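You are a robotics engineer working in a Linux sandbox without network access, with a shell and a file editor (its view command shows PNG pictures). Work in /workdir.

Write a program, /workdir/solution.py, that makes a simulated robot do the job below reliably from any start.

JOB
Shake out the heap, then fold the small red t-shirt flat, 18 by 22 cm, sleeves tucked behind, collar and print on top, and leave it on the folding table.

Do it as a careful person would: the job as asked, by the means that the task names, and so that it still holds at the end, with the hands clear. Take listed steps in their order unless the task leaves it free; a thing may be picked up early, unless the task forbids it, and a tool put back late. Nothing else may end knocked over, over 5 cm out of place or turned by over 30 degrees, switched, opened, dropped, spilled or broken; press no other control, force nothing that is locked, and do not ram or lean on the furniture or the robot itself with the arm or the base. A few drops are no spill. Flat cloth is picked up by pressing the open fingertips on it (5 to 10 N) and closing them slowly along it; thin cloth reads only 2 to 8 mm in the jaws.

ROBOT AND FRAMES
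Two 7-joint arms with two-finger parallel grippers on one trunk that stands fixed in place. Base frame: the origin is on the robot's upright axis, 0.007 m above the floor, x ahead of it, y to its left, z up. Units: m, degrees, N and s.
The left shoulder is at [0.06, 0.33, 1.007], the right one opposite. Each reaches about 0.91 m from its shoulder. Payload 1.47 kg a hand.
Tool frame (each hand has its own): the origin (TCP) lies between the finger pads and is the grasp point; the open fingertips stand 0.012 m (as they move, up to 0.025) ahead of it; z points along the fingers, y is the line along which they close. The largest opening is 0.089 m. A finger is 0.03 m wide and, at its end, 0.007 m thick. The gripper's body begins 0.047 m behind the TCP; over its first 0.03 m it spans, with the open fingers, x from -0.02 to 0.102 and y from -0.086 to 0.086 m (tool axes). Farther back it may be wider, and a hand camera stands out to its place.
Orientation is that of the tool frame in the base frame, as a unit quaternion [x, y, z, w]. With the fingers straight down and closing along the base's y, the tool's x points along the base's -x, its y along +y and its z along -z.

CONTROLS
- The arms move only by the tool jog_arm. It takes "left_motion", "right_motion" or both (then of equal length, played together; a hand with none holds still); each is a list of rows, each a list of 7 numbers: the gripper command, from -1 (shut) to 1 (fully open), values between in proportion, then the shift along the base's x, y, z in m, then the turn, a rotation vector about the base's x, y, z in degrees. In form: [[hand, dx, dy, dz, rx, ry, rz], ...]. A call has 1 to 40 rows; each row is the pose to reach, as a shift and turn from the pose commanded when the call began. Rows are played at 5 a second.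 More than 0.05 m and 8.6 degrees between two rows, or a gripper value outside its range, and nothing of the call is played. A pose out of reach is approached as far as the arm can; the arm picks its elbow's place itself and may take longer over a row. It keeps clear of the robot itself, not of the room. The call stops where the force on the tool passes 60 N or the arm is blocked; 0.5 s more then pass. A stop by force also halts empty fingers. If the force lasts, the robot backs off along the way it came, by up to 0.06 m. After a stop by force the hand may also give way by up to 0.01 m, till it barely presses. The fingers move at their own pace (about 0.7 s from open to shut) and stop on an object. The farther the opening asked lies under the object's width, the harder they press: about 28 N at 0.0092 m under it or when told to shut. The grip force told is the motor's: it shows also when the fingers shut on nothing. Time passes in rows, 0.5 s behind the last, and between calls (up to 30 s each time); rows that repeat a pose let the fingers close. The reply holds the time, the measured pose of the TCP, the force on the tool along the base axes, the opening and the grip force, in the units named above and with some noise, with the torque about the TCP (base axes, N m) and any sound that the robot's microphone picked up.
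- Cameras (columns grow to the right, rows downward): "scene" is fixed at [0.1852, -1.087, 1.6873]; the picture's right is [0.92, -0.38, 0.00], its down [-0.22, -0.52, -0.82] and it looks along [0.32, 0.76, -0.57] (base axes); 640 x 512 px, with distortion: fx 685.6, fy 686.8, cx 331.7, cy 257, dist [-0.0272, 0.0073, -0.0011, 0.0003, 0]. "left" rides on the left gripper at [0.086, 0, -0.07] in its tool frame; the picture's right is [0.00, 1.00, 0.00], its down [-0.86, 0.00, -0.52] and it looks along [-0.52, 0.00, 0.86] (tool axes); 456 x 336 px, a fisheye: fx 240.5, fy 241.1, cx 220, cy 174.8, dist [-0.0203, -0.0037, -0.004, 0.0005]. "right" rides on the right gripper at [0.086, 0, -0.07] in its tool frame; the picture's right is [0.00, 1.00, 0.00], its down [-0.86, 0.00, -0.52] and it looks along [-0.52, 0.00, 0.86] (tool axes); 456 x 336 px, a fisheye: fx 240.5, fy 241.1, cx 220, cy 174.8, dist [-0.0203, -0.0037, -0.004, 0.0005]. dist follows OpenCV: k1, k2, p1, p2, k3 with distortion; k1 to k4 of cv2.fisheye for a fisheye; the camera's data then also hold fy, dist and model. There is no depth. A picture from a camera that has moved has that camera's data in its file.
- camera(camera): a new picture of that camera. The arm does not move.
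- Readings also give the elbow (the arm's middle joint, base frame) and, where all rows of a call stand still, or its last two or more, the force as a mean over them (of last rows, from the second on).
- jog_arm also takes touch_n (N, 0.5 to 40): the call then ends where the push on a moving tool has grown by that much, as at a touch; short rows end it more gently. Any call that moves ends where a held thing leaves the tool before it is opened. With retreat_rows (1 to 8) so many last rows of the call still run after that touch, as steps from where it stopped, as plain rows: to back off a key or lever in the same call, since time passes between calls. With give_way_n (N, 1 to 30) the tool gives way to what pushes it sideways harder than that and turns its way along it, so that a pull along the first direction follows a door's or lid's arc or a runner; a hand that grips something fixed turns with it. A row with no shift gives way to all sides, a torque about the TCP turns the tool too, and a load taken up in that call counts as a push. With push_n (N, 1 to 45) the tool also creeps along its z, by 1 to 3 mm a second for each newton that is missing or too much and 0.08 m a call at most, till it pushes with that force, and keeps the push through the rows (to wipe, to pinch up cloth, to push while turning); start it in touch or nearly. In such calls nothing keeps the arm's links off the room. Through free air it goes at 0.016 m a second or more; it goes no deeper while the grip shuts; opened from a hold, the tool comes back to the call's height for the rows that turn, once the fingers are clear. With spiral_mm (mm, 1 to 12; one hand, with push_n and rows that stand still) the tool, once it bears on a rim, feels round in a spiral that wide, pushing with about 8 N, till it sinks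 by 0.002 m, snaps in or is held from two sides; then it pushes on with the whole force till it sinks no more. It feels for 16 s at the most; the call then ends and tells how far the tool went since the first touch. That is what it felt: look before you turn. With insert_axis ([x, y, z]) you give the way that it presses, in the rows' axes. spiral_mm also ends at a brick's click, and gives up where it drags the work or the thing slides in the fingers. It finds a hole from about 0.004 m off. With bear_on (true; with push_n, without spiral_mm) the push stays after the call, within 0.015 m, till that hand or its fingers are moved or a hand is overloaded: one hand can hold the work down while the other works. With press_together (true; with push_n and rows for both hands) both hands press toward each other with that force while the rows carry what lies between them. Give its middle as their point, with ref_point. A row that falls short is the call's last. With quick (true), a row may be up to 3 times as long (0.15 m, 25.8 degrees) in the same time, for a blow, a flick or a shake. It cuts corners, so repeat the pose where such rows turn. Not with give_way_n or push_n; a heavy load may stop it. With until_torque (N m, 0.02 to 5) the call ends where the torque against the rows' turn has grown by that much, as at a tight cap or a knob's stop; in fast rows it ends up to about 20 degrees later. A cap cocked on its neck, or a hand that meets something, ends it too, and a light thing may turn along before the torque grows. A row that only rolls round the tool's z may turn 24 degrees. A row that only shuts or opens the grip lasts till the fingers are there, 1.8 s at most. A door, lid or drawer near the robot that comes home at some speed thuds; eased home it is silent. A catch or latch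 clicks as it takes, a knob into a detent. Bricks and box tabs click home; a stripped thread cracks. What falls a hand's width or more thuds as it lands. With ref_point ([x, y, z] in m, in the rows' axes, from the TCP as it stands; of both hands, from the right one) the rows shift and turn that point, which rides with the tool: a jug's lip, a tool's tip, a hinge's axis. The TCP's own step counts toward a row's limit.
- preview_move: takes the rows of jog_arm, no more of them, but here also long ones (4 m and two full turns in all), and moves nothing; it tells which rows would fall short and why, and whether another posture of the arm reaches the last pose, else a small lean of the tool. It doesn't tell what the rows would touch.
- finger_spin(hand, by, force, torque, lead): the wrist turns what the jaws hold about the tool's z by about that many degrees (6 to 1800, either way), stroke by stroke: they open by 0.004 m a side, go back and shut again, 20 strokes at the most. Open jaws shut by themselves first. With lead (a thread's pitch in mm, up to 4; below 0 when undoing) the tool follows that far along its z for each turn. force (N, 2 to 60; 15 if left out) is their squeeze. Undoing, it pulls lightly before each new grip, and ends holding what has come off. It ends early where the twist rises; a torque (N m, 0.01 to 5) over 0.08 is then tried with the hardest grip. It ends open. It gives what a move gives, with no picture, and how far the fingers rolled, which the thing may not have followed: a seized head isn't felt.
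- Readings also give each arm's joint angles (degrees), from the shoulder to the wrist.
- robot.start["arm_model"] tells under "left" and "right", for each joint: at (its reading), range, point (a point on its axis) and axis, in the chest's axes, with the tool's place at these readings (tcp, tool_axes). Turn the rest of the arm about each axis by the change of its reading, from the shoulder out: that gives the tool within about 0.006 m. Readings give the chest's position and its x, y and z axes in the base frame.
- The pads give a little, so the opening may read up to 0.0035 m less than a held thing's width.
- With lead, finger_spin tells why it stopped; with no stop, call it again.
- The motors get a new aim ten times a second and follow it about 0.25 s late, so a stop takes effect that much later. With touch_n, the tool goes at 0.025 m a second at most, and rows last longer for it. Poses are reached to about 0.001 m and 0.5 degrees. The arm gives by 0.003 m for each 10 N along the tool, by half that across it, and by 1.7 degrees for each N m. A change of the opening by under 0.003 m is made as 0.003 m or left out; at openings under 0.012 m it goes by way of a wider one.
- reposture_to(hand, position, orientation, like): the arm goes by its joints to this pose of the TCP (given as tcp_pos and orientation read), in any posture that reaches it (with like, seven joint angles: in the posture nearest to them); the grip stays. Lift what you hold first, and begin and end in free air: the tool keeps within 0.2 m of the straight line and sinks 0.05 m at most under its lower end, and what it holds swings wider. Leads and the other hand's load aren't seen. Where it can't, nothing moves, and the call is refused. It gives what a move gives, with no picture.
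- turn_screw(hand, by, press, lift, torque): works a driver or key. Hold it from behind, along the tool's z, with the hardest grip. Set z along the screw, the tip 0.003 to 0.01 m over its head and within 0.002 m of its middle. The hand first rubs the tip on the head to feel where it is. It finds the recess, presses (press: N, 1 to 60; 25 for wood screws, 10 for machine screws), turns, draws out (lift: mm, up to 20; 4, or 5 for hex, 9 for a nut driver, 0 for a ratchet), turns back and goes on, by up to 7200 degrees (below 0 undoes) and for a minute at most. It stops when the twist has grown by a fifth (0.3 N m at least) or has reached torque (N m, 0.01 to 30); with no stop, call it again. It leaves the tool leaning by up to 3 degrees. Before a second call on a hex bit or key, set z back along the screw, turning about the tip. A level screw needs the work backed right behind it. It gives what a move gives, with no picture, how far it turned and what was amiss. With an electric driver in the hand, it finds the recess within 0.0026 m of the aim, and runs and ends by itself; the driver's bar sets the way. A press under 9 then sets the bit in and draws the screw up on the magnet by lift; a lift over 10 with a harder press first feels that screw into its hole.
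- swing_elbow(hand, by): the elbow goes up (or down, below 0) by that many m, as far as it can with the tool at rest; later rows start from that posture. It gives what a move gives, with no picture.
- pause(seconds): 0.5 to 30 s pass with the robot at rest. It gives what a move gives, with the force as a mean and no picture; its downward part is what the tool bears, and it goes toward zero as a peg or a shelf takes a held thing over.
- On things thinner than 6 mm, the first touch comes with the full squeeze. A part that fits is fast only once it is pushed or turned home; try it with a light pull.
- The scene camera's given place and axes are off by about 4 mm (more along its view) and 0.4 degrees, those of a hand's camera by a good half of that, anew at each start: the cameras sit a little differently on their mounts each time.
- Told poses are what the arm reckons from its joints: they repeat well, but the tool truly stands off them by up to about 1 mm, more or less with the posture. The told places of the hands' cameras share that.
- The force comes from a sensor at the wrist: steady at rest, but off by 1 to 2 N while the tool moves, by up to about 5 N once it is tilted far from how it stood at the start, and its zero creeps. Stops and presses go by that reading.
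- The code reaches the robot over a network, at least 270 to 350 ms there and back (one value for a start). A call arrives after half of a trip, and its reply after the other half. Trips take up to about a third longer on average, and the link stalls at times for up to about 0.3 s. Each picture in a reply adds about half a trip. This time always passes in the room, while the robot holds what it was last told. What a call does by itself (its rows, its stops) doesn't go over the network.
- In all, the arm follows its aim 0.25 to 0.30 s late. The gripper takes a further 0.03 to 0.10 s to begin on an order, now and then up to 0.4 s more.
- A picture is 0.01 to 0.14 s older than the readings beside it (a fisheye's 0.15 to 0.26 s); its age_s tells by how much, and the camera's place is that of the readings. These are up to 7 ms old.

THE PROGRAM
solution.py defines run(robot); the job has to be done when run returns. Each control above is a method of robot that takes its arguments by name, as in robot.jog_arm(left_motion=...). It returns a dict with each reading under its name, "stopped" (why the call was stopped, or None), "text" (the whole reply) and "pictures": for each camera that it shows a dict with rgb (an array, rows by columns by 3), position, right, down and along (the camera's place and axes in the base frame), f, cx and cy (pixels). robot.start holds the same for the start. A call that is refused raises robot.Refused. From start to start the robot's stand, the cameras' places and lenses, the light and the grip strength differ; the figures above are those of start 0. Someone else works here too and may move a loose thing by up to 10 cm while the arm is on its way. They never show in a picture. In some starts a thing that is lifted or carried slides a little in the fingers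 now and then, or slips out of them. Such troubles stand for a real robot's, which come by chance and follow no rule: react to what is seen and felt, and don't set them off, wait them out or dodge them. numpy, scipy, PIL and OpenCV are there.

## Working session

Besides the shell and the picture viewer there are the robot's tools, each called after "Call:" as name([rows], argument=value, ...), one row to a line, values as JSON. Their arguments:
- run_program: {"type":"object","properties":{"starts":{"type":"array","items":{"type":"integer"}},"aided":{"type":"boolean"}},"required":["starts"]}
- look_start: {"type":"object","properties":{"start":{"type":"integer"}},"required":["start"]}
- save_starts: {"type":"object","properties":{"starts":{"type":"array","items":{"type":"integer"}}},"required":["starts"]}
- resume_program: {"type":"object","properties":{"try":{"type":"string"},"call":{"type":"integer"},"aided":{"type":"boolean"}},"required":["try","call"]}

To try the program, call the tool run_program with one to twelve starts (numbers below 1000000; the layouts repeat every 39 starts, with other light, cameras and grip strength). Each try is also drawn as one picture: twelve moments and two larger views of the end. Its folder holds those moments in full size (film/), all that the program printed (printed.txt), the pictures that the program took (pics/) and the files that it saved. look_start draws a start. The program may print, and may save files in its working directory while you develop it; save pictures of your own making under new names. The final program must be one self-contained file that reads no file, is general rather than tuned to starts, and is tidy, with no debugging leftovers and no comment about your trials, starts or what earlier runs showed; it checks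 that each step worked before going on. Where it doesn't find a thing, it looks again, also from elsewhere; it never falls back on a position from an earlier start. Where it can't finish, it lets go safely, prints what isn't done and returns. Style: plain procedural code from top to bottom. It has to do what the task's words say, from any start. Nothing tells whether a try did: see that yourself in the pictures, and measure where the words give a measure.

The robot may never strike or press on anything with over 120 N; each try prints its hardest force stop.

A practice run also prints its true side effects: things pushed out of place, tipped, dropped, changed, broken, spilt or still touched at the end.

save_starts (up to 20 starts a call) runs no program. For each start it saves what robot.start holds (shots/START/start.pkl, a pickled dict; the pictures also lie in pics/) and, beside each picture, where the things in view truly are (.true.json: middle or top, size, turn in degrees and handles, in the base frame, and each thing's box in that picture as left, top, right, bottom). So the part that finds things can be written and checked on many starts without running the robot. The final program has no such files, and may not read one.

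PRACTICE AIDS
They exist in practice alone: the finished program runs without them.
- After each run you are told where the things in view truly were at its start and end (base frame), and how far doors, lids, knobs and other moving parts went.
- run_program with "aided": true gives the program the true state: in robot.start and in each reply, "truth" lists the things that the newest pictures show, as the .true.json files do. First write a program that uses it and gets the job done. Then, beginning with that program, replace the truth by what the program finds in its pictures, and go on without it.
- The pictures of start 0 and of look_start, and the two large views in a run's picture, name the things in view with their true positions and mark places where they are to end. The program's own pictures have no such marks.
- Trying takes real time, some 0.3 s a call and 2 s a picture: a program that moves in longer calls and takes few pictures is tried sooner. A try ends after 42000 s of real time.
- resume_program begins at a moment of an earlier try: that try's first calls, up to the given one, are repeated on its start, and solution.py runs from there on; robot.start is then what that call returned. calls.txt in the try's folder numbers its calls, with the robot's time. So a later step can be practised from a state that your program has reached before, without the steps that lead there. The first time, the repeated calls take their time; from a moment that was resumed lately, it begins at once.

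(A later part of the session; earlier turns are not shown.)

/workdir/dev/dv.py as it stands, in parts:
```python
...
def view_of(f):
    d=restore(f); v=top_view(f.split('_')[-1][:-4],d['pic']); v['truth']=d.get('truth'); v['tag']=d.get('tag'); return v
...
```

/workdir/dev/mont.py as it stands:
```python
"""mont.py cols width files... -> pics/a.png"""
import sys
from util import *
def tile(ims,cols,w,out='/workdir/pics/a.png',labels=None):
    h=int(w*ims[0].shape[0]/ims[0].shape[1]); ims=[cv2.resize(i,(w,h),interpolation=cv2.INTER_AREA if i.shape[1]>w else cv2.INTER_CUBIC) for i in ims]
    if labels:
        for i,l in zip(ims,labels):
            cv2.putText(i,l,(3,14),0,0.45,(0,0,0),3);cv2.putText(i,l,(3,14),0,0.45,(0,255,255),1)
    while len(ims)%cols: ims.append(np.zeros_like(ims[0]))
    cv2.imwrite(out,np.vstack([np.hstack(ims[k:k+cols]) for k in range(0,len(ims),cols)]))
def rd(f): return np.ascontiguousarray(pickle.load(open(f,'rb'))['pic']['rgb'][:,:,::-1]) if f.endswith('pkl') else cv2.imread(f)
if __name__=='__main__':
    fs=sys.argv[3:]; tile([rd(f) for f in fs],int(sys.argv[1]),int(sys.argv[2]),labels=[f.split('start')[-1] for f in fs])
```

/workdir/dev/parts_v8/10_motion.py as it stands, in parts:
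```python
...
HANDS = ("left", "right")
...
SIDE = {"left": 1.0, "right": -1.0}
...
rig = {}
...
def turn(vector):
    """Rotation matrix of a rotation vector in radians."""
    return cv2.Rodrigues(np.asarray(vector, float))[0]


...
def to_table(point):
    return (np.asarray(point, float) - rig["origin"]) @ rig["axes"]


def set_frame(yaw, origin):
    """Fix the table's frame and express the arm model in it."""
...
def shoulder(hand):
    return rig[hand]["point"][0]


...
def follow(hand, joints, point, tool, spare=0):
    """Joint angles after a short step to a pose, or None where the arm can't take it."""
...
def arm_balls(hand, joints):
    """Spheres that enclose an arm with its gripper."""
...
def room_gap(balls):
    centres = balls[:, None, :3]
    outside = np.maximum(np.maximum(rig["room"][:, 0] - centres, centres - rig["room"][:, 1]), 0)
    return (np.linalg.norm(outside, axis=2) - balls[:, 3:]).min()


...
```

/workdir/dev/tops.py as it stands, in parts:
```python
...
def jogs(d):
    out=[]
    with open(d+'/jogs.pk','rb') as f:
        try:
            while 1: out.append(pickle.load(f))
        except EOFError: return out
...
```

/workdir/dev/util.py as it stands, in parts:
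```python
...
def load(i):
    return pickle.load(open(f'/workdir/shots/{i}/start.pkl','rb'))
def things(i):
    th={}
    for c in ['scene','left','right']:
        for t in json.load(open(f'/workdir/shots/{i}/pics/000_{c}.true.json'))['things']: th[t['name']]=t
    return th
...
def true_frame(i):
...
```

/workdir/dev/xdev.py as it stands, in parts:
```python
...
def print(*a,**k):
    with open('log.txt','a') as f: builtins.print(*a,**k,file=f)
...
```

View /workdir/pics/a.png

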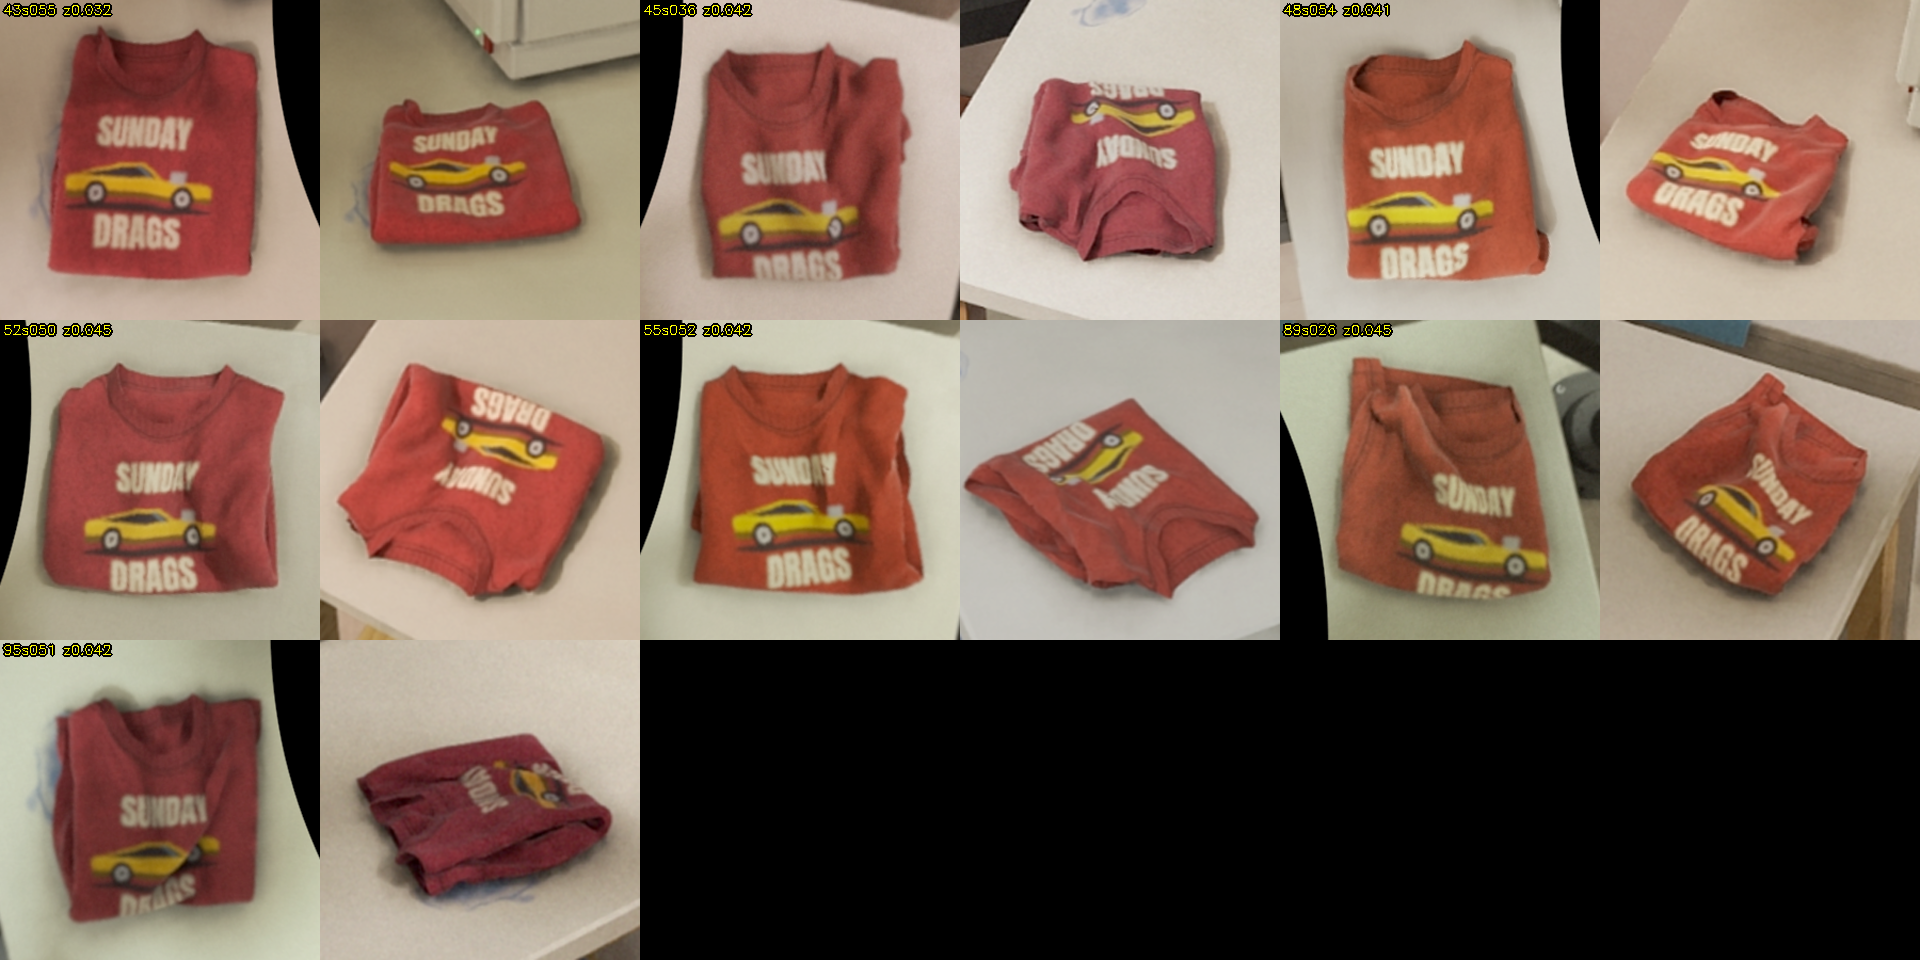

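```bash
cd /workdir/dev; cat sq3.py; for s in 52 55 45; do echo $s; grep -E "^==|marks|edges|strip|carry|goal|rect|leant|no pat|pinch" ../runs/029_start$s/log.txt | awk '/marks/{p=1} p{print} /rect/{p=0}' | cut -c1-190 | tail -42; done
```

```text
"""fold-stage top views"""
from dv import *
ims=[];lab=[]
for k in sys.argv[3:]:
    r,n=k.split('s'); a,b=r.split('.'); d=f'../runs/0{a}_start{b}'; lo,hi=map(int,n.split('-'))
    from tops import jogs
    J=jogs(d); fs=[f for f in sorted(glob.glob(d+'/s*_top_*')) if lo<=int(f.split('/')[-1][1:4])<=hi]; T=[pickle.load(open(f,'rb'))['r']['t'] for f in fs]+[0]
    for i,f in enumerate(fs):
        v=view_of(f); im=draw(v,None); c=px(MAP[shirt_cells(v)].mean(0))
        for _,kw,b_ in J:
            if 'push_n' in kw and T[i]<b_['t']<T[i+1]:
                for h in HANDS:
                    if h+'_motion' in kw:
                        M=rig['axes'].T@Rotation.from_quat(b_[h+'_orientation']).as_matrix(); p=to_table(b_[h+'_tcp_pos'])+0.02*M[:,2]; y=M[:,1]*0.018
                        cv2.line(im,px(p-y),px(p+y),(0,200,0),1); cv2.putText(im,f"{h[0]}{b_[h+'_gripper_width']*1000:.1f}",px(p+[0.025,0.02,0]),0,0.4,(255,0,0),1)
        ims.append(cv2.getRectSubPix(im,(270,270),tuple(map(float,c)))); lab.append(b+f.split('/')[-1][:4])
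tile(ims,int(sys.argv[1]),int(sys.argv[2]),labels=lab)
52
   marks 1 1 2 1 1 2 2 28 19 25 37 7 2 8 2 24
319s/3212 pinch l[-0.157, 0.05, 0.03]w5.1 r[-0.143, -0.199, 0.029]w8.1
== s035 338s 0.78 0.028
   marks 4 3 2 2 4 2 2 2 6 3 4 2 4 17 2 31
   edges (0.158 -0.136) ([0.01, -0.144] [-0.007, 0.1] [0.009, -0.132] [-0.009, 0.129])
   edges (0.159 -0.135) ([0.009, -0.146] [-0.006, 0.1] [0.008, -0.131] [-0.008, 0.13])
   carry {left:([0.215, -0.194] [-0.006, 0.1] 0.005)} (45 25) True
354s/3493 pinch l[0.214, -0.194, 0.031]w5.7
  > the left forearm leant on something, up to 11 N
  > the left forearm leant on something, up to 13 N
== s037 361s 0.69 0.037
   edges (0.157 -0.074) ([0.011, -0.121] [-0.009, 0.1] [0.01, -0.11] [-0.014, 0.158])
   carry {left:([0.177, 0.079] [0.011, -0.121] 0.005)} (45 25) True
377s/3667 pinch l[0.179, 0.078, 0.03]w6.5
== s039 386s 0.6 0.04
   edges (0.088 -0.079) ([0.002, -0.124] [-0.003, 0.15])
   carry {left:([-0.122, 0.038] [0.002, -0.124] 0.005)} (45 25) True
404s/4048 pinch l[-0.125, 0.036, 0.029]w4.3
== s041 413s 0.55 0.04
   edges (0.084 -0.086) ([-0.004, 0.137])
   carry {left:([-0.122, -0.234] [-0.004, 0.137] 0.005)} (45 25) True
427s/4402 pinch l[-0.122, -0.237, 0.026]w5.1
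== s043 436s 0.49 0.037
   edges (0.089 -0.091) ()
   strip 0.191 0.430 {hem:[-0.14, -0.096] size:1.000 angle:0.964}
   carry {left:([0.244, -0.022] [-0.352, -0.006] 0.010) right:([0.225, -0.155] [-0.31, -0.005] 0.010)} (45 25) (left reach [-0.13, -0.046, 0.051])
   carry {left:([0.244, -0.022] [-0.352, -0.006] 0.010) right:([0.225, -0.155] [-0.31, -0.005] 0.010)} (None -25) (left reach [-0.13, -0.046, 0.051])
   goal {hem:[-0.017, -0.259] angle:100.000 size:1.000}
   carry {left:([0.244, -0.022] None None) right:([-0.131, -0.03] None None)} ((0.800 1) (0.800 0) (0.400 1) (0.200 0)) True
455s/4801 pinch l[0.244, -0.024, 0.03]w4.3 r[-0.132, -0.031, 0.03]w4.1
== s046 466s 0.53 0.034
   edges (0.094 -0.114) ()
   strip 0.213 0.433 {hem:[-0.012, -0.279] size:1.000 angle:96.663}
   carry {left:([0.019, 0.102] [0.038, -0.329] 0.010) right:([-0.143, 0.092] [0.041, -0.348] 0.010)} (45 25) True
484s/5481 pinch l[0.016, 0.1, 0.031]w6.7 r[-0.142, 0.092, 0.031]w6.5
== s049 495s 0.29 0.051
== s050 526s 0.29 0.045
   rect 0.223 0.211 0.832 62.760 0.010 0.011
55
225s/1665 pinch l[-0.159, -0.265, 0.027]w2.9
237s/1811 pinch l[0.033, -0.073, 0.105]w2.9 r[-0.18, -0.003, 0.029]w3.2
== s027 258s 0.74 0.027
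277s/2196 pinch l[-0.171, -0.302, 0.028]w7.2
== s029 284s 0.75 0.027
298s/2296 pinch l[-0.156, -0.03, 0.03]w3.6 r[-0.177, -0.299, 0.028]w3.2
== s033 320s 0.73 0.031
339s/2736 pinch l[-0.177, 0.013, 0.029]w4.0 r[-0.172, -0.25, 0.028]w8.4
== s037 361s 0.81 0.04
   marks 2 2 2 1 5 14 18 24 5 4 1 1 2 18 18 3
   edges (0.173 -0.164) ([0.004, -0.21] [-0.003, 0.165] [0.002, -0.136] [-0.003, 0.155])
   edges (0.165 -0.167) ([0.01, -0.203] [-0.009, 0.178] [0.007, -0.141] [-0.007, 0.15])
   carry {left:([0.159, -0.284] [-0.009, 0.178] 0.005)} (45 25) True
375s/3056 pinch l[0.161, -0.287, 0.03]w3.6
== s039 386s 0.66 0.035
   edges (0.147 -0.083) ([0.017, -0.16] [0.014, -0.132] [-0.018, 0.165])
   carry {left:([0.124, 0.067] [0.017, -0.16] 0.005)} (45 25) True
404s/3264 pinch l[0.125, 0.063, 0.027]w7.9
== s041 413s 0.57 0.036
   edges (0.091 -0.099) ([0.006, -0.109] [-0.01, 0.171])
   carry {left:([-0.146, 0.005] [0.006, -0.109] 0.005)} (45 25) True
428s/3457 pinch l[-0.139, 0.003, 0.029]w4.0
== s043 436s 0.53 0.037
   edges (0.095 -0.096) ([-0.012, 0.154])
   carry {left:([-0.136, -0.27] [-0.012, 0.154] 0.005)} (45 25) True
450s/3629 pinch l[-0.137, -0.274, 0.029]w3.6
== s045 459s 0.49 0.035
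   edges (0.098 -0.091) ()
   strip 0.195 0.417 {hem:[-0.186, -0.119] size:1.000 angle:2.532}
   carry {left:([0.191, -0.022] [-0.343, -0.015] 0.010) right:([0.204, -0.181] [-0.354, -0.016] 0.010)} (45 25) (left reach [-0.149, -0.099, 0.046])
   carry {left:([0.191, -0.022] [-0.343, -0.015] 0.010) right:([0.204, -0.181] [-0.354, -0.016] 0.010)} (None -25) (left reach [-0.149, -0.099, 0.046])
   goal {hem:[-0.017, -0.259] angle:100.000 size:1.000}
   carry {left:([0.191, -0.022] None None) right:([-0.155, -0.05] None None)} ((0.800 1) (0.800 0) (0.400 1) (0.200 0)) True
479s/3946 pinch l[0.189, -0.029, 0.029]w3.6 r[-0.155, -0.052, 0.029]w4.0
== s048 490s 0.5 0.034
   edges (0.095 -0.094) ()
   strip 0.195 0.425 {hem:[-0.01, -0.27] size:1.000 angle:101.984}
   carry {left:([-0.016, 0.126] [0.074, -0.35] 0.010) right:([-0.171, 0.082] [0.07, -0.33] 0.010)} (45 25) True
504s/4292 pinch l[-0.013, 0.123, 0.031]w2.9 r[-0.17, 0.082, 0.029]w4.0
== s051 517s 0.27 0.047
== s052 549s 0.28 0.042
   rect 0.214 0.213 0.845 88.160 0.011 0.004
45
   marks 29 3 17 1 5 3 13 3 4 2 3 5 4 12 13 27
   edges (0.181 -0.187) ([-0.002, -0.232] [0.002, 0.224] [-0.001, -0.129] [0.001, 0.14])
   edges (0.166 -0.198) ([0.003, -0.223] [-0.003, 0.232] [0.002, -0.121] [-0.002, 0.143])
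   carry {left:([0.128, -0.332] [-0.003, 0.232] 0.005)} (45 25) True
252s/2397 pinch l[0.13, -0.33, 0.03]w2.9
== s023 261s 0.66 0.034
   edges (0.163 -0.086) ([0.026, -0.214] [0.018, -0.146] [-0.01, 0.086])
   carry {left:([0.104, 0.077] [0.026, -0.214] 0.005)} (45 25) True
281s/2734 pinch l[0.105, 0.077, 0.026]w4.8
== s025 291s 0.55 0.035
   edges (0.089 -0.089) ([0.006, -0.095] [-0.008, 0.123])
   carry {left:([-0.151, -0.261] [-0.008, 0.123] 0.005)} (45 25) True
302s/2907 pinch l[-0.152, -0.266, 0.026]w2.6
== s027 310s 0.54 0.042
   edges (0.092 -0.092) ([0.001, -0.087])
   carry {left:([-0.062, -0.004] [0.001, -0.087] 0.005)} (45 25) True
322s/3046 pinch l[-0.064, -0.01, 0.026]w2.9
== s029 330s 0.48 0.04
   edges (0.090 -0.088) ()
   strip 0.185 0.430 {hem:[-0.185, -0.141] size:1.000 angle:364.764}
   carry {left:([0.187, -0.028] [-0.341, -0.028] 0.010) right:([0.211, -0.179] [-0.365, -0.03] 0.010)} (45 25) (left reach [-0.174, -0.07, 0.08])
   carry {left:([0.187, -0.028] [-0.341, -0.028] 0.010) right:([0.211, -0.179] [-0.365, -0.03] 0.010)} (None -25) (left reach [-0.174, -0.07, 0.08])
   goal {hem:[-0.017, -0.259] angle:100.000 size:1.000}
   carry {left:([0.187, -0.028] None None) right:([-0.18, -0.077] None None)} ((0.800 1) (0.800 0) (0.400 1) (0.200 0)) True
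350s/3254 pinch l[0.187, -0.032, 0.03]w5.8 r[-0.18, -0.076, 0.029]w6.1
== s032 360s 0.49 0.039
   edges (0.095 -0.091) ()
   strip 0.193 0.435 {hem:[-0.011, -0.268] size:1.000 angle:102.180}
   carry {left:([-0.028, 0.136] [0.08, -0.371] 0.010) right:([-0.171, 0.083] [0.071, -0.329] 0.010)} (45 25) True
377s/3484 pinch l[-0.028, 0.134, 0.03]w1.9 r[-0.172, 0.084, 0.03]w6.4
== s035 389s 0.26 0.053
== s036 422s 0.27 0.042
   rect 0.194 0.214 0.833 68.880 0.014 0.019
```

```bash
cd /workdir/dev; python3 sq3.py 8 240 29.52s35-50 29.55s37-52 29.45s21-36 29.48s40-54
```

```text
(no output)
```

View /workdir/pics/a.png

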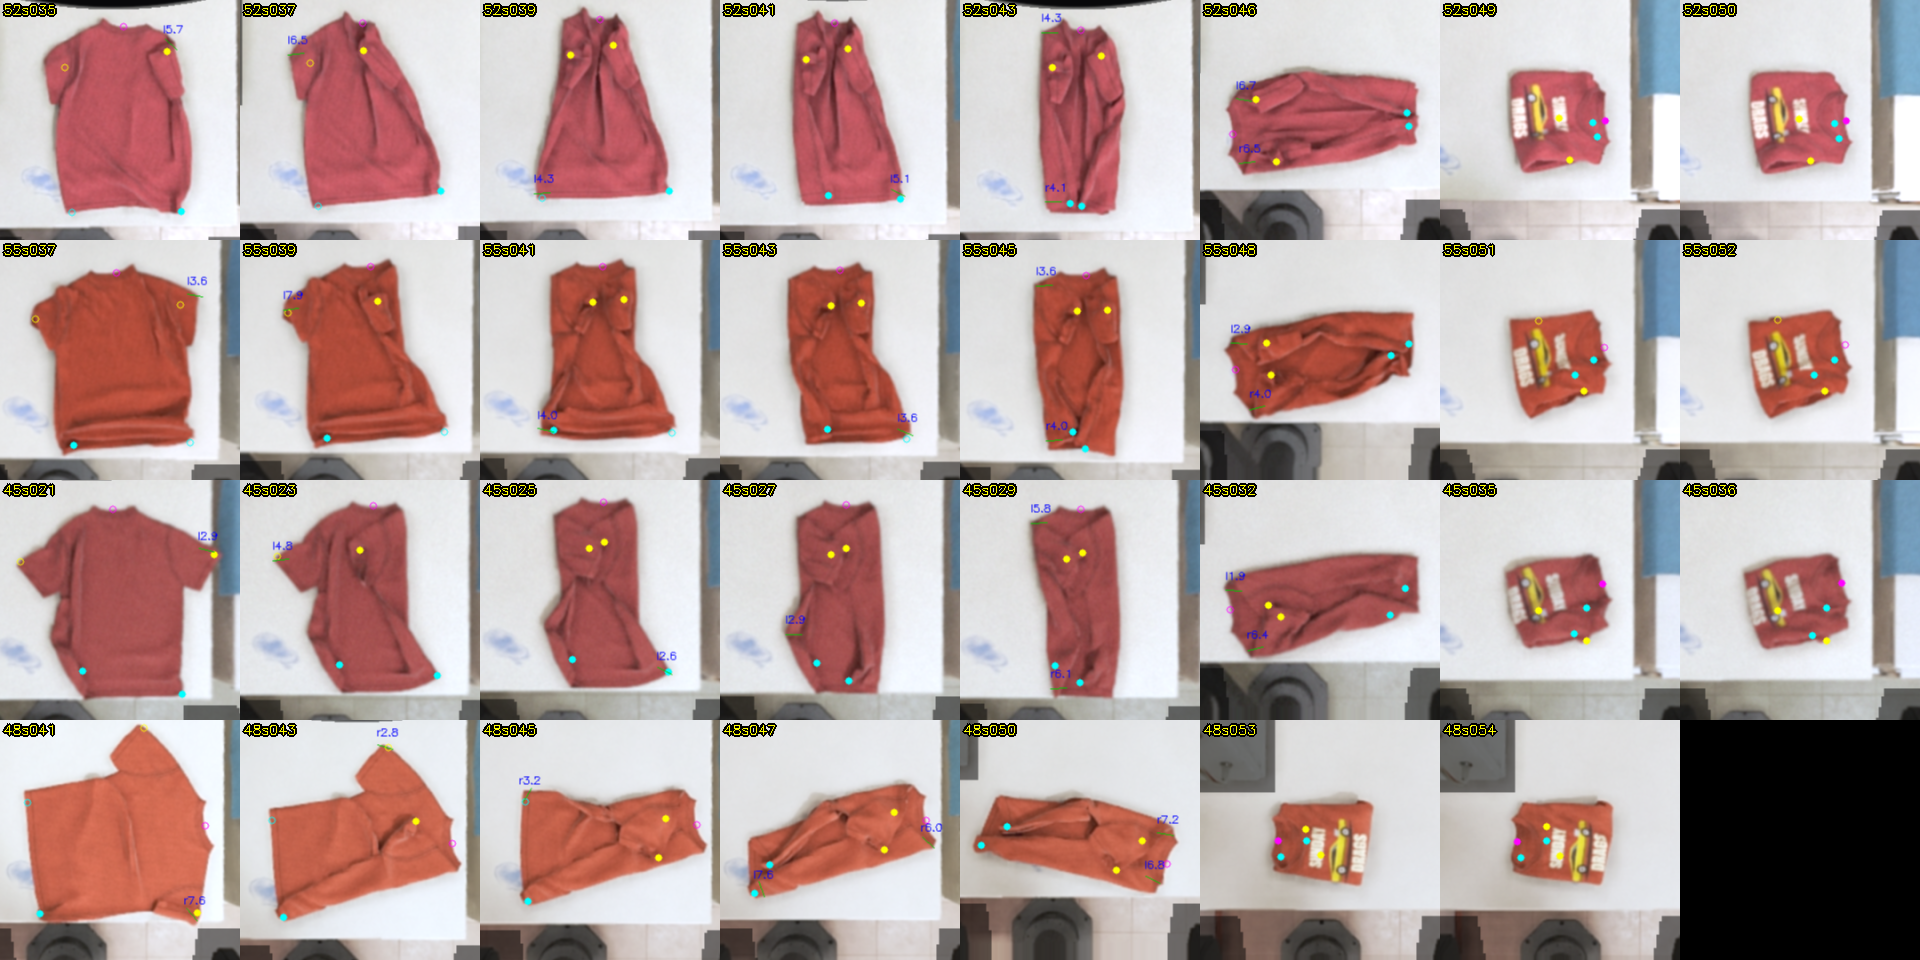

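```bash
cd /workdir/dev; cat t52.py; python3 brief.py ../runs/028_start* ../runs/027_start* | sed -E 's/!<[^>]*>//g; s/rect[^|]*//g; s/short landing [0-9.]*/sh/g; s/\|[.0-9]* F[lr] //g' | cut -c1-330; diff <(sed -n '/^def fling_rows/,/^def awkward/p' parts_v7/40_shaking.py) <(sed -n '/^def fling_rows/,/^def awkward/p' parts/40_shaking.py); diff <(sed -n '/^def fling_rows/,/^def put_down/p' ../runs/028_start50/solution.py) <(sed -n '/^def fling_rows/,/^def put_down/p' parts/40_shaking.py)
```

```text
"""per throw: pinch distance to true corners"""
from dv import *
from tops import jogs
N=['H','h','T','t','N']
for d in sys.argv[1:]:
    J=jogs(d); fs=sorted(glob.glob(d+'/s*_top_*')); D=[pickle.load(open(f,'rb')) for f in fs]; T=[x['r']['t'] for x in D]+[1e9]
    K=[k for k in range(len(fs)) if not(k and T[k]-T[k-1]<7)]; out=[]
    restore(fs[-1]); near,far=sorted(HANDS, key=lambda hand: np.linalg.norm(shoulder(hand)[:2] - [0, -0.05]))
    for k,n in zip(K,K[1:]):
        if (D[n].get('memo') or {}).get('lie'):
            if out and out[-1]!='FOLD': out.append('FOLD')
            continue
        tr=D[k]['truth']
        if not tr or not D[n]['truth']: continue
        C=np.vstack([tr['own_corners'],tr['neck']])[:,:2]; s={};gap=''
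        for a,kw,b in J:
            if T[k]<b['t']<T[n]:
                if 'push_n' in kw:
                    for h in HANDS:
                        if h+'_motion' in kw:
                            p=to_table(b[h+'_tcp_pos'])[:2]; e=np.linalg.norm(C-p,axis=1); s[h]=f"{N[e.argmin()]}{e.min()*100:.0f}"+('*' if b[h+'_gripper_width']>0.005 else '')
                if 'touch_n' in kw and 'left_motion' in kw and 'right_motion' in kw: gap=f"/{100*np.linalg.norm(np.subtract(b['left_tcp_pos'],b['right_tcp_pos'])):.0f}"
        out.append(f"{s.get(far,'')}{s.get(near,'')}{gap}>{D[n]['truth']['lies_open']*100:.0f}")
    print(d.split('start')[-1],far[0],' '.join(out))
4c4
<     ahead = np.array([1, 1, 1, 1, 1, 1, 0.95, 0.7, 0.35, 0]) * travel
---
>     ahead = np.minimum([0.24] * 6 + [0.23, 0.17, 0.11, 0.06, 0], travel)
6c6
<     heights = 0.04 + np.array([0.39, 0.41, 0.38, 0.32, 0.43, 0.36, 0.22, 0.11, 0.06, 0]) * min(1, depth / 0.38)
---
>     heights = 0.04 + np.array([0.39, 0.41, 0.38, 0.32, 0.43, 0.36, 0.22, 0.11, 0.05, 0.01, 0]) * min(1, depth / 0.38)
4c4
<     ahead = np.array([1, 1, 1, 1, 1, 1, 0.95, 0.7, 0.35, 0]) * travel
---
>     ahead = np.minimum([0.24] * 6 + [0.23, 0.17, 0.11, 0.06, 0], travel)
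6c6
<     heights = 0.04 + np.array([0.39, 0.41, 0.38, 0.32, 0.43, 0.36, 0.22, 0.11, 0.06, 0]) * min(1, depth / 0.38)
---
>     heights = 0.04 + np.array([0.39, 0.41, 0.38, 0.32, 0.43, 0.36, 0.22, 0.11, 0.05, 0.01, 0]) * min(1, depth / 0.38)
73c73,74
<     last = by_hem and throws_needed(grips) < 2.2 and ([0.22, 0.0] - grips[0]) @ across(grips[0] - grips[1]) < 0
---
>     by_edge = hung(grips, CUT)[:, 0].min() > -0.07 if known else gap < 0.39
>     last = by_hem and by_edge and ([0.22, 0.0] - grips[0]) @ across(grips[0] - grips[1]) < 0
75,77c76
<         below = hung(grips, CUT)[:, 0]
<         depth, wanted = max(below.max(), 0.27), hung(grips, CUT if last else HEM_CORNERS)
<         xs = (-0.125, -0.14) if last else [np.interp(-below.min(), [0.05, 0.15], [-0.135, -0.115])]
---
>         depth, wanted = max(hung(grips, CUT)[:, 0].max(), 0.27), hung(grips, CUT if last else HEM_CORNERS)
79,80c78,79
<         depth, wanted, xs = np.interp(gap, [0.36, 0.46], [0.35, 0.29]), [(0.25, 0.2), (0.25, -0.2)], [-0.115]
<     sites = lay_sites(gap, depth, xs, wanted)
---
>         depth, wanted = np.interp(gap, [0.38, 0.46], [0.38, 0.29]), [(0.25, 0.2), (0.25, -0.2)]
>     sites = lay_sites(gap, depth, (-0.125, -0.14) if by_edge else (-0.115,), wanted)
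87c86
<     rows = last and slide_rows(-0.03)
---
>     rows = by_edge and slide_rows(-0.03)Traceback (most recent call last):
  File "/workdir/dev/brief.py", line 7, in <module>
    for d in sorted(sys.argv[1:] if __name__=="__main__" else [],key=lambda d:int(d.split('start')[-1])):
             ~~~~~~^^^^^^^^^^^^^^^^^^^^^^^^^^^^^^^^^^^^^^^^^^^^^^^^^^^^^^^^^^^^^^^^^^^^^^^^^^^^^^^^^^^^^
  File "/workdir/dev/brief.py", line 7, in <lambda>
    for d in sorted(sys.argv[1:] if __name__=="__main__" else [],key=lambda d:int(d.split('start')[-1])):
                                                                              ~~~^^^^^^^^^^^^^^^^^^^^^^
ValueError: invalid literal for int() with base 10: '*'
```

```bash
cd /workdir/dev; cat > t81.py <<'E'
from tops import *
np.set_printoptions(precision=3,suppress=True,linewidth=200)
d='../runs/029_start52'
view_of(d+'/s035_top_left.pkl')
print(shoulder('left'),shoulder('right'),rig['yaw'])
for a,kw,b in jogs(d):
    if 340<b['t']<361:
        print('---',a['t'],b['t'],{k:v for k,v in kw.items() if 'motion' not in k},b['stopped'])
        h='left'
        j=np.array(b[h+'_joint angles']); B=arm_balls(h,j)
        c=B[:,None,:3]; g=np.linalg.norm(np.maximum(np.maximum(rig["room"][:, 0] - c, c - rig["room"][:, 1]), 0),axis=2)-B[:,3:]
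        print(to_table(b[h+'_tcp_pos']),j,'elbow',to_table(b[h+'_elbow']))
        for k in np.argsort(g[:12].ravel())[:3]:
            i,r=divmod(k,g.shape[1]); print('    ball',i,B[i],'box',r,round(g[i,r],3))
E
python3 t81.py; sed -n 115,126p ../runs/029_start52/log.txt; grep -c leant ../runs/02[3-9]*/log.txt | grep -v ':0'
```

```text
[-0.362  0.283  0.148] [-0.85  -0.162  0.148] 47.65656714434617
--- 338.4 342.9 {'quick': True} None
[ 0.176 -0.159  0.124] [-16.5  34.7  12.1  71.5  -7.8  59.5   2.1] elbow [-0.189  0.166  0.36 ]
    ball 0 [-0.362  0.283  0.038  0.06 ] box 0 0.11
    ball 7 [-0.09   0.141  0.41   0.065] box 1 0.118
    ball 6 [-0.137  0.226  0.35   0.05 ] box 2 0.131
--- 342.9 345.2 {'quick': True} None
[ 0.215 -0.192  0.046] [-14.   51.2  10.6  56.5  -9.   57.9   1.4] elbow [-0.15   0.131  0.291]
    ball 6 [-0.099  0.191  0.28   0.05 ] box 2 0.081
    ball 7 [-0.05   0.107  0.338  0.065] box 1 0.09
    ball 7 [-0.05   0.107  0.338  0.065] box 2 0.094
--- 345.2 353.5 {'push_n': 8, 'insert_axis': [0, 0, -1]} None
[ 0.214 -0.194  0.031] [-14.2  51.7  10.7  58.3  -8.8  55.4   1.3] elbow [-0.149  0.131  0.289]
    ball 6 [-0.098  0.191  0.278  0.05 ] box 2 0.079
    ball 7 [-0.047  0.106  0.332  0.065] box 1 0.088
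    ball 7 [-0.047  0.106  0.332  0.065] box 2 0.091
--- 353.5 356.0 {} None
[ 0.208 -0.081  0.038] [-58.8  37.6  45.8 105.1  28.3  17.2 -42.8] elbow [-0.151  0.286  0.358]
    ball 8 [-0.011  0.185  0.308  0.045] box 2 0.025
    ball 9 [0.034 0.13  0.253 0.055] box 1 0.028
    ball 7 [-0.039  0.271  0.347  0.065] box 2 0.036
--- 356.0 358.7 {} None
[ 0.202 -0.045  0.155] [-68.3  22.9  50.  103.9  30.6  33.2 -38.3] elbow [-0.212  0.297  0.405]
    ball 9 [0.01  0.165 0.353 0.055] box 1 0.017
    ball 10 [0.075 0.118 0.311 0.045] box 1 0.042
    ball 9 [0.01  0.165 0.353 0.055] box 2 0.051
   tracked 0.681 {hem:[-0.148, -0.098] angle:3.504 size:0.974}
   edges (0.159 -0.135) ([0.009, -0.146] [-0.006, 0.1] [0.008, -0.131] [-0.008, 0.13])
   carry {left:([0.215, -0.194] [-0.006, 0.1] 0.005)} (45 25) True
   shift [0.0, 0.002] 0.015
354s/3493 pinch l[0.214, -0.194, 0.031]w5.7
   stroke 0.040
  > the left forearm leant on something, up to 11 N
359s/3557 let_go l[0.202, -0.045, 0.155]w28.1
  > the left forearm leant on something, up to 13 N
== s037 361s 0.69 0.037
  reposture left [-87.5, -29.7, 67.0, 62.9, 15.6, 105.9, 37.0] [-30. -30.  -0. 123.  -0.  87.   0.] 361.0
    -> [-29.9, -30.2, -0.9, 123.4, -0.2, 86.9, 0.2] 363.9 None
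../runs/029_start52/log.txt:2
```

```bash
cd /workdir/dev; cat util.py | head -40; python3 - <<'E'
from util import *
import json
R,o=true_frame(13)
for t in json.load(open(glob.glob('/workdir/shots/13/pics/*scene*.true.json')[0])):
    if 'warm' in t['name']: print(t)
print(R,o)
E
cat > t82.py <<'E'
from tops import *
np.set_printoptions(precision=3,suppress=True,linewidth=200)
d='../runs/029_start52'
view_of(d+'/s035_top_left.pkl')
for a,kw,b in jogs(d):
    if 354<b['t']<362:
        print('---',a['t'],b['t'])
        h='left'
        j=np.array(a[h+'_joint angles']); T=Rotation.from_quat(a[h+'_orientation']).as_matrix()
        for r in kw[h+'_motion']:
            pt=to_table(np.array(a[h+'_tcp_pos'])+r[1:4]); tool=rig['axes'].T@turn(np.radians(r[4:]))@T
            j=follow(h,j,pt,tool); B=arm_balls(h,j)
            print(pt,j.round(0),round(room_gap(B[:12]),3))
        print(b[h+'_joint angles'])
E
python3 t82.py
```

```text
import pickle,numpy as np,json,cv2,glob,os
def load(i):
    return pickle.load(open(f'/workdir/shots/{i}/start.pkl','rb'))
def things(i):
    th={}
    for c in ['scene','left','right']:
        for t in json.load(open(f'/workdir/shots/{i}/pics/000_{c}.true.json'))['things']: th[t['name']]=t
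    return th
def Rz(a): return np.array([[np.cos(a),-np.sin(a),0],[np.sin(a),np.cos(a),0],[0,0,1]])
def true_frame(i):
    th=things(i)
    if 'towel warmer door' in th and 'folding table' not in th:
        d=th['towel warmer door']; v=np.array(d['pivot'])-np.array(d['handles'][0])
        # in table frame pivot (0.074,0.629), handle (0.034,0.245)
        a=np.arctan2(v[1],v[0])-np.arctan2(0.384,0.040); R=Rz(a)
        return R,np.array(d['handles'][0])-R@np.array([0.034,0.245,0.2])
    if 'folding table' not in th: return None,None
    T=th['folding table']; return Rz(np.radians(T['yaw']+90)),np.array(T['top'])
def project(pic,P):
    P=np.asarray(P,float); d=P-np.asarray(pic['position'])
    x=d@np.asarray(pic['right']);y=d@np.asarray(pic['down']);z=d@np.asarray(pic['along'])
    k=pic['dist']
    if pic['model']=='fisheye':
        r=np.hypot(x,y)+1e-12; t=np.arctan2(r,z); t2=t*t
        td=t*(1+t2*(k[0]+t2*(k[1]+t2*(k[2]+t2*k[3])))); u=x/r*td; v=y/r*td; ok=t<1.15
    else:
        ok=z>0.05; z=np.maximum(z,0.05); x=x/z;y=y/z;r2=x*x+y*y; g=1+r2*(k[0]+r2*(k[1]+r2*k[4]))
        u=x*g+2*k[2]*x*y+k[3]*(r2+2*x*x); v=y*g+k[2]*(r2+2*y*y)+2*k[3]*x*y; ok&=r2<1.2
    return np.stack([np.where(ok,pic['cx']+pic['f']*u,-9),np.where(ok,pic['cy']+pic['fy']*v,-9)],-1)
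def ray(pic,uv):
    K=np.array([[pic['f'],0,pic['cx']],[0,pic['fy'],pic['cy']],[0,0,1]])
    uv=np.asarray(uv,float).reshape(-1,1,2)
    n=(cv2.fisheye.undistortPoints if pic['model']=='fisheye' else cv2.undistortPoints)(uv,K,np.asarray(pic['dist'],float)).reshape(-1,2)
    d=n[:,:1]*np.asarray(pic['right'])+n[:,1:]*np.asarray(pic['down'])+np.asarray(pic['along'])
    return d/np.linalg.norm(d,axis=1,keepdims=True)
--- 353.5 356.0
[ 0.214 -0.194  0.036] [-14.  51.  11.  58.  -9.  56.   1.] 0.08
[ 0.214 -0.187  0.048] [-16.  48.  12.  62.  -7.  54.   0.] 0.083
[ 0.213 -0.172  0.061] [-20.  42.  14.  72.  -4.  47.  -3.] 0.075
[ 0.212 -0.15   0.07 ] [-28.  37.  19.  83.   3.  38.  -9.] 0.069
[ 0.21  -0.128  0.073] [-36.  33.  26.  92.  11.  31. -18.] 0.069
[ 0.209 -0.106  0.069] [-47.  33.  35.  99.  21.  24. -29.] 0.059
[ 0.208 -0.09   0.06 ] [-55.  34.  42. 103.  27.  20. -39.] 0.04
[ 0.208 -0.084  0.044] [-58.  37.  45. 105.  30.  18. -44.] 0.03
[-58.8, 37.6, 45.8, 105.1, 28.3, 17.2, -42.8]
--- 356.0 358.7
[ 0.208 -0.081  0.039] [-59.  37.  46. 105.  28.  17. -43.] 0.025
[ 0.208 -0.081  0.039] [-59.  37.  46. 105.  28.  17. -43.] 0.025
[ 0.207 -0.061  0.044] [-63.  36.  48. 107.  30.  18. -45.] 0.016
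[ 0.205 -0.041  0.048] [-67.  34.  50. 109.  31.  19. -47.] 0.005
[ 0.205 -0.041  0.085] [-68.  30.  50. 108.  31.  24. -44.] 0.008
[ 0.205 -0.041  0.122] [-68.  26.  50. 106.  31.  29. -41.] 0.011
[ 0.205 -0.041  0.158] [-69.  23.  50. 104.  30.  33. -38.] 0.015
[-68.3, 22.9, 50.0, 103.9, 30.6, 33.2, -38.3]
--- 358.7 361.0
[ 0.147 -0.052  0.206] [-69.   5.  51. 111.  33.  36. -26.] 0.085
[ 0.092 -0.058  0.257] [-69. -11.  50. 113.  33.  44. -12.] 0.11
[ 0.036 -0.065  0.308] [-69. -23.  50. 110.  30.  55.   2.] 0.11
[-0.019 -0.072  0.359] [-70. -30.  51. 101.  25.  70.  15.] 0.11
[-0.074 -0.079  0.41 ] [-74. -31.  55.  86.  19.  86.  27.] 0.11
[-0.13  -0.086  0.461] [-86. -28.  68.  63.  14. 106.  39.] 0.11
[-0.13  -0.086  0.461] [-86. -28.  69.  63.  14. 106.  39.] 0.11
[-87.5, -29.7, 67.0, 62.9, 15.6, 105.9, 37.0]Traceback (most recent call last):
  File "<stdin>", line 5, in <module>
TypeError: string indices must be integers, not 'str'
```

```bash
cd /workdir/dev; ls ../runs | cut -d_ -f1 | uniq -c | tail -8; python3 t52.py ../runs/029_start*; echo; python3 t52.py ../runs/028_start*
```

```text
      1 019
      1 020
      1 021
     12 022
     12 023
     12 024
     12 028
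     12 029
107 l t6>40 t7h0/46>40 H1>34 H1*T1*/45>44 t0>35 t1T2*/44>63 h1/49>46 T1>41 T2t1/46>76 h1/35>86 T2*t9/41>62 T3*h1/37>54 H1>33 H1*N5*/47>36 t1/34>67 h6T1/28>62 H1t1/36>75
137 l T9*>26 T5>42 T2H2/51>41 t1/48>66 T1h1/36>67 H1/52>55 T1t1/46>72 h1>48 h2t2/51>50 T1/35>76 h1H9*/32>59 T1/37>55 h1t1/52>46 T1/35>43 t1>51 t1T1*/48>81
43 l t3*>42 t3*h2/50>44 t7>39 t3h2/45>53 T1/46>55 H1h0*/32>90 h4H1*/31>93 FOLD
45 r t0*>23 T1*>38 T1*t2*/45>60 h1*/32>70 h5H1*/22>80 H9*h2*/23>86 FOLD N5>36 N4h2/46>34 t6>38 N6*h1*/48>48 N3>31 N2*H4*/41>33
48 l t7>43 t6*h2/49>55 h6T9/28>78 T3/33>86 T8*h4*/28>77 h10*H1/22>74 h3H1/25>81 h6H1/25>79 H1>39 H3*T2/51>55 t1/34>88 FOLD N5>39 N3H2*/48>50
52 r N8*>25 t5*>37 t4*h2/46>53 T1>39 T2H2*/51>48 t1>43 t1T5*/41>71 H1/33>75 H6h1*/24>79 H1*h2*/27>78 FOLD >29 H10*>40 N6h4*/43>39
53 l T1>42 H8*t2*/42>57 T1>45 T2H3*/49>57 t1/49>72 H2>35 H1N3*/50>33 T2*>42 T3*H2/45>31 h4*>30 t2>35 t2h2*/48>51 >53 h1T9/28>84 H3/26>85 FOLD
55 r T1>34 t2>35 t1h2/46>53 h2T1/36>82 h3T8/29>84 h2H1/28>71 H1h3/30>74 H3*>75 H2h4/30>73 H1*h4/30>81 FOLD T4>36 N5H1*/48>37 t1>37 t2*h2/44>54
80 l t8*>40 t5h4*/42>33 t1>40 t2h1*/49>41 T1/45>59 t1H1/34>65 h2>37 h1t2/50>41 T1>35 T2H4*/48>29 t4>35 t7h2*/43>35 T1>35 T2*t2*/43>68 H2>39 H2N2*/48>40
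85 l t3*>33 T7>39 T2*H2/47>61 t1/45>68 T1h1/37>71 H1/52>52 T1t1/47>70 H1>41 H1N3*/47>48 h1/31>83 H1*t1/29>63 H1T1/52>55 t1/34>60 H1T1/52>34 t1>53 t1h5/47>47
89 l T1>37 T1H2/52>53 t1/49>68 T0h1/37>86 FOLD T5>26 h3*>28 t7*>27 t2h2/47>42 T1/47>61 t1H1/35>68 H5h1/20>80 H2>36 H2*T3/48>49 t1/34>78
95 l h8*>33 T2>40 T1*H0*/48>57 H1t10/31>63 T1>36 T1t2/49>72 h1/34>81 h4H1*/24>67 h4*H1/31>75 h1H1*/31>90 FOLD h1*>25 t9*>22 T2*>36 T1*t2/46>71 h1*/31>83

33 r t1>33 t1T1*/45>69 T0h1/33>92 h2T9/27>82 h1T8/29>82 FOLD >28 H7*>38 N5*H2/38>64 >65 H4h3/22>88 FOLD >27 H1>34 H2*T1*/40>45 h6>42
34 l T1>36 T1*t1/48>72 h1H2/33>92 FOLD >30 h7>33 N6*h0*/42>47 t1>33 t2*h5*/44>80 T1/52>66 t1*T1*/50>67 H1*h2*/32>92 h1H2*/30>91 FOLD >33 N9>36 N5*H3/48>47
35 l t1>37 t1*h3/43>39 >40 H1>38 H2T1*/51>65 t1/39>95 FOLD >26 h8*>23 t3*>30 t4h2/45>46 T1/46>54 h1>51 h1N4*/45>58 H1/30>86 FOLD >30
36 r H5*>24 T1*>38 T2*H2/48>52 H1t1/40>63 h6>64 H2*h5/25>71 H2*h7*/28>75 h7*T10*/31>85 h4H1/24>70 H3h4/28>74 FOLD H2>39 N2H2*/41>45 H1h1/30>92 FOLD >28 H2>27
37 l t3*>38 T2>42 T1t1/46>70 t1*/46>71 h1H1/32>92 FOLD >28 h8>36 N6H2/49>42 h1/39>79 H2>35 H1*T1*/51>51 t1/36>94 FOLD >27 h5>36 N3*H2/49>49 h1/44>78
38 l N3*>42 t6*h0/48>42 T2>38 H3N2*/44>41 t3>32 t3T2*/43>67 T7/41>67 H1h1/33>85 H1*>32 H2N3*/44>65 h1/30>93 h2*H2*/28>43 H2T0*/47>31 T11*>35 N10H2/44>57 t1/37>71 T9*h1/42>71
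42 r t1*>34 t3*T1/45>65 H1*/29>69 H6h1/27>85 H1*h0*/28>87 FOLD >27 H5>41 H2*>36 H1*T0/50>50 t1/34>72 H4h1/29>71 H1*>38 H1*T4*/47>39 t1*/34>50 T1>37 T1*H2*/51>47
44 r T3>33 T6t1/43>64 t1H1/34>90 H2*h1*/31>97 FOLD >27 N5>40 N2h2*/47>50 h0H1/31>87 H2*h2*/29>77 H2*h3*/30>82 FOLD >30 N7>39
46 l t3*>32 h2>40 h2N10*/46>39 H7*>32 H5*T7*/43>43 h1>41 h1t2/48>51 T1/35>75 h3H1/21>48 h6>40 h10t2/44>40 N2*>44 N2H9/45>53 >54 h5*>45 h2*t2/49>63 T2/36>72 h1H5/27>58 h3>35 h2t2*/47>37 N3>46 N2*H7*/45>52
50 l T1>38 T0H2/52>57 >58 H0t1/31>83 H3t6*/28>84 H3h1/32>86 h3H1/33>74 T8>37 T4*t2/45>62 h1/28>64 h4H1/24>59 h1*H1/25>79 FOLD >27 T10*>36 T7H2/48>40 >43 T1>43 T1H2/49>58 H0t1*/35>65
56 l h8>35 T2*>37 T1H3*/48>50 H1t1*/34>64 H4*T3*/45>40 t1>39 t1h2*/48>38 T1>39 T1H3*/45>32 T2>34 T2H2/45>45 t1*>35 t1T9*/42>31 t3>39 t1h2/50>51 h1T1/35>62 h4H0/24>67 h4*>38 h6t2*/47>49 T2/35>70
98 l N6>42 t4*h2/48>52 h1/49>53 h1>44 h1t2/50>49 T1>38 T2t1*/46>77 h1*/35>84 T1*t1/46>71 H1>43 H1T1*/50>60 t1/34>72 h1T1/36>83 h3H1/27>70 T6*>40 T5*H2*/46>44 t1*>45 t2*h2*/47>76 T9/45>67 H1>45
```

```bash
cd /workdir/dev; python3 - <<'E'
from dv import *
np.set_printoptions(precision=3,suppress=True,linewidth=200)
print([ (k,v.get('size')) for k,v in things(4).items() if 'warm' in k])
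for i in (7,20,29,2,11,17,4,9,13,6):
    R,o=true_frame(i); rig['start']=load(i); set_frame(np.degrees(np.arctan2(R[1,0],R[0,0])),o)
    far=max(HANDS,key=lambda h:np.linalg.norm(shoulder(h)[:2]-[0,-0.05])); side=SIDE[far]; root=shoulder(far)[:2]
    print(i,round(rig['yaw']),shoulder('left'),shoulder('right'),np.linalg.norm([-0.125, -0.16 * side - 0.07] - root).round(3),np.linalg.norm([0.15, 0.155 * side - 0.07] - root).round(3))
E
python3 tops.py 11 175 029_start85 029_start107 029_start137
```

```text
[('towel warmer door', None), ('towel warmer switch', None)]
7 -39 [-0.809  0.396  0.148] [-0.393 -0.117  0.148] 0.927 1.008
20 -43 [-0.805  0.388  0.15 ] [-0.355 -0.095  0.15 ] 0.919 1.002
29 -43 [-0.82   0.391  0.164] [-0.37  -0.092  0.164] 0.932 1.017
2 -49 [-0.91   0.119  0.157] [-0.412 -0.314  0.157] 0.859 1.06
11 -49 [-0.884  0.039  0.163] [-0.386 -0.394  0.163] 0.805 1.035
17 -49 [-0.898  0.048  0.15 ] [-0.4   -0.385  0.15 ] 0.821 1.049
4 -4 [-0.582  0.453  0.156] [-0.536 -0.205  0.156] 0.822 0.82
9 -7 [-0.637  0.447  0.149] [-0.557 -0.208  0.149] 0.849 0.866
13 48 [-0.363  0.287  0.149] [-0.854 -0.155  0.149] 0.769 1.006
6 49 [-0.367  0.272  0.149] [-0.865 -0.161  0.149] 0.782 1.017
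```

View /workdir/pics/a.png

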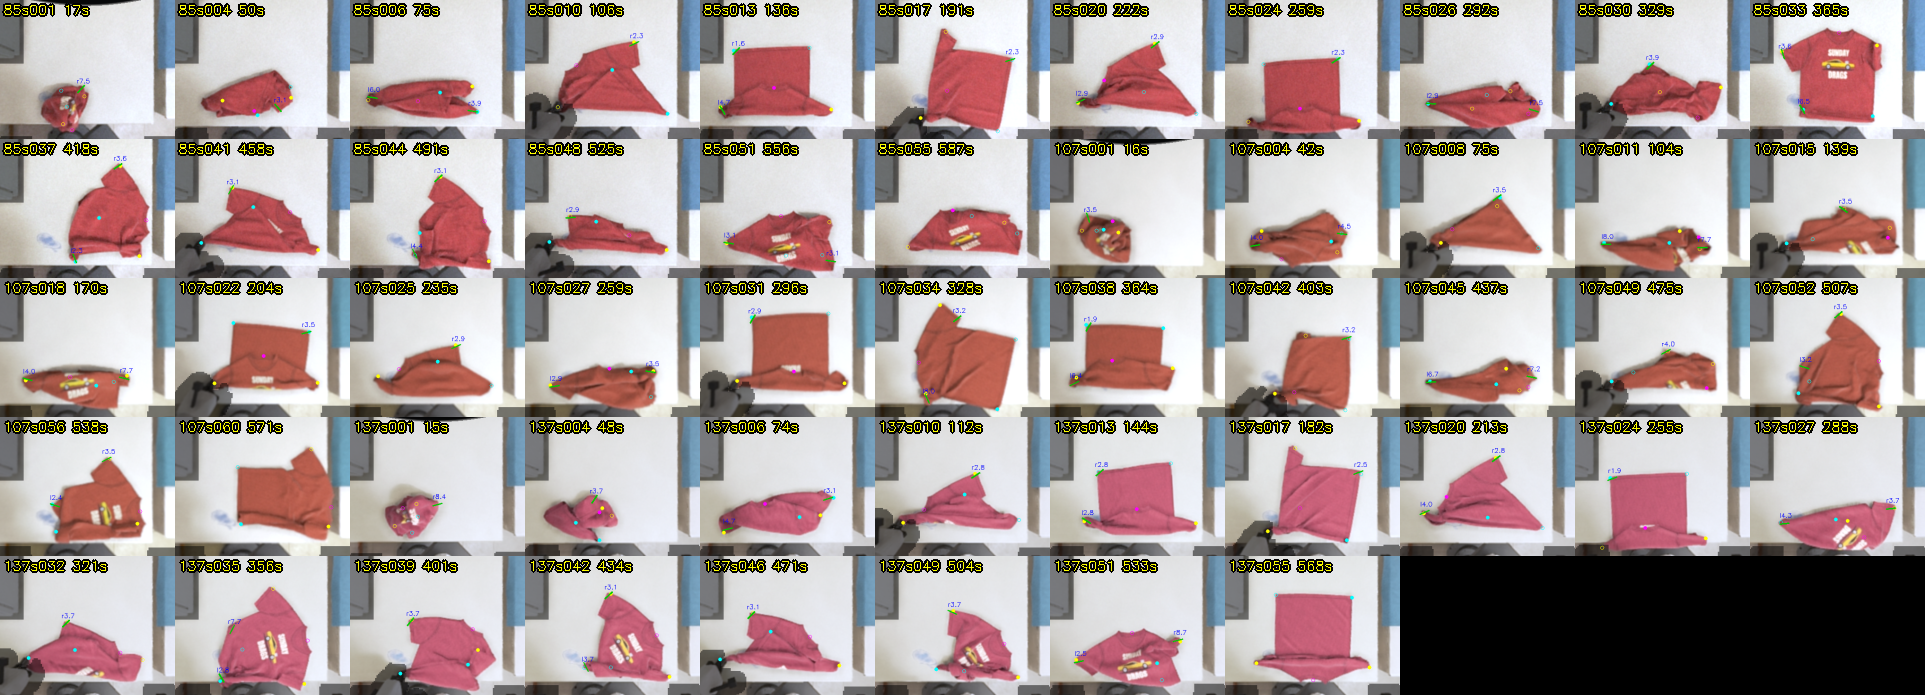

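```bash
cd /workdir/dev; python3 tops.py 11 175 029_start80 029_start53 029_start55
```

```text
(no output)
```

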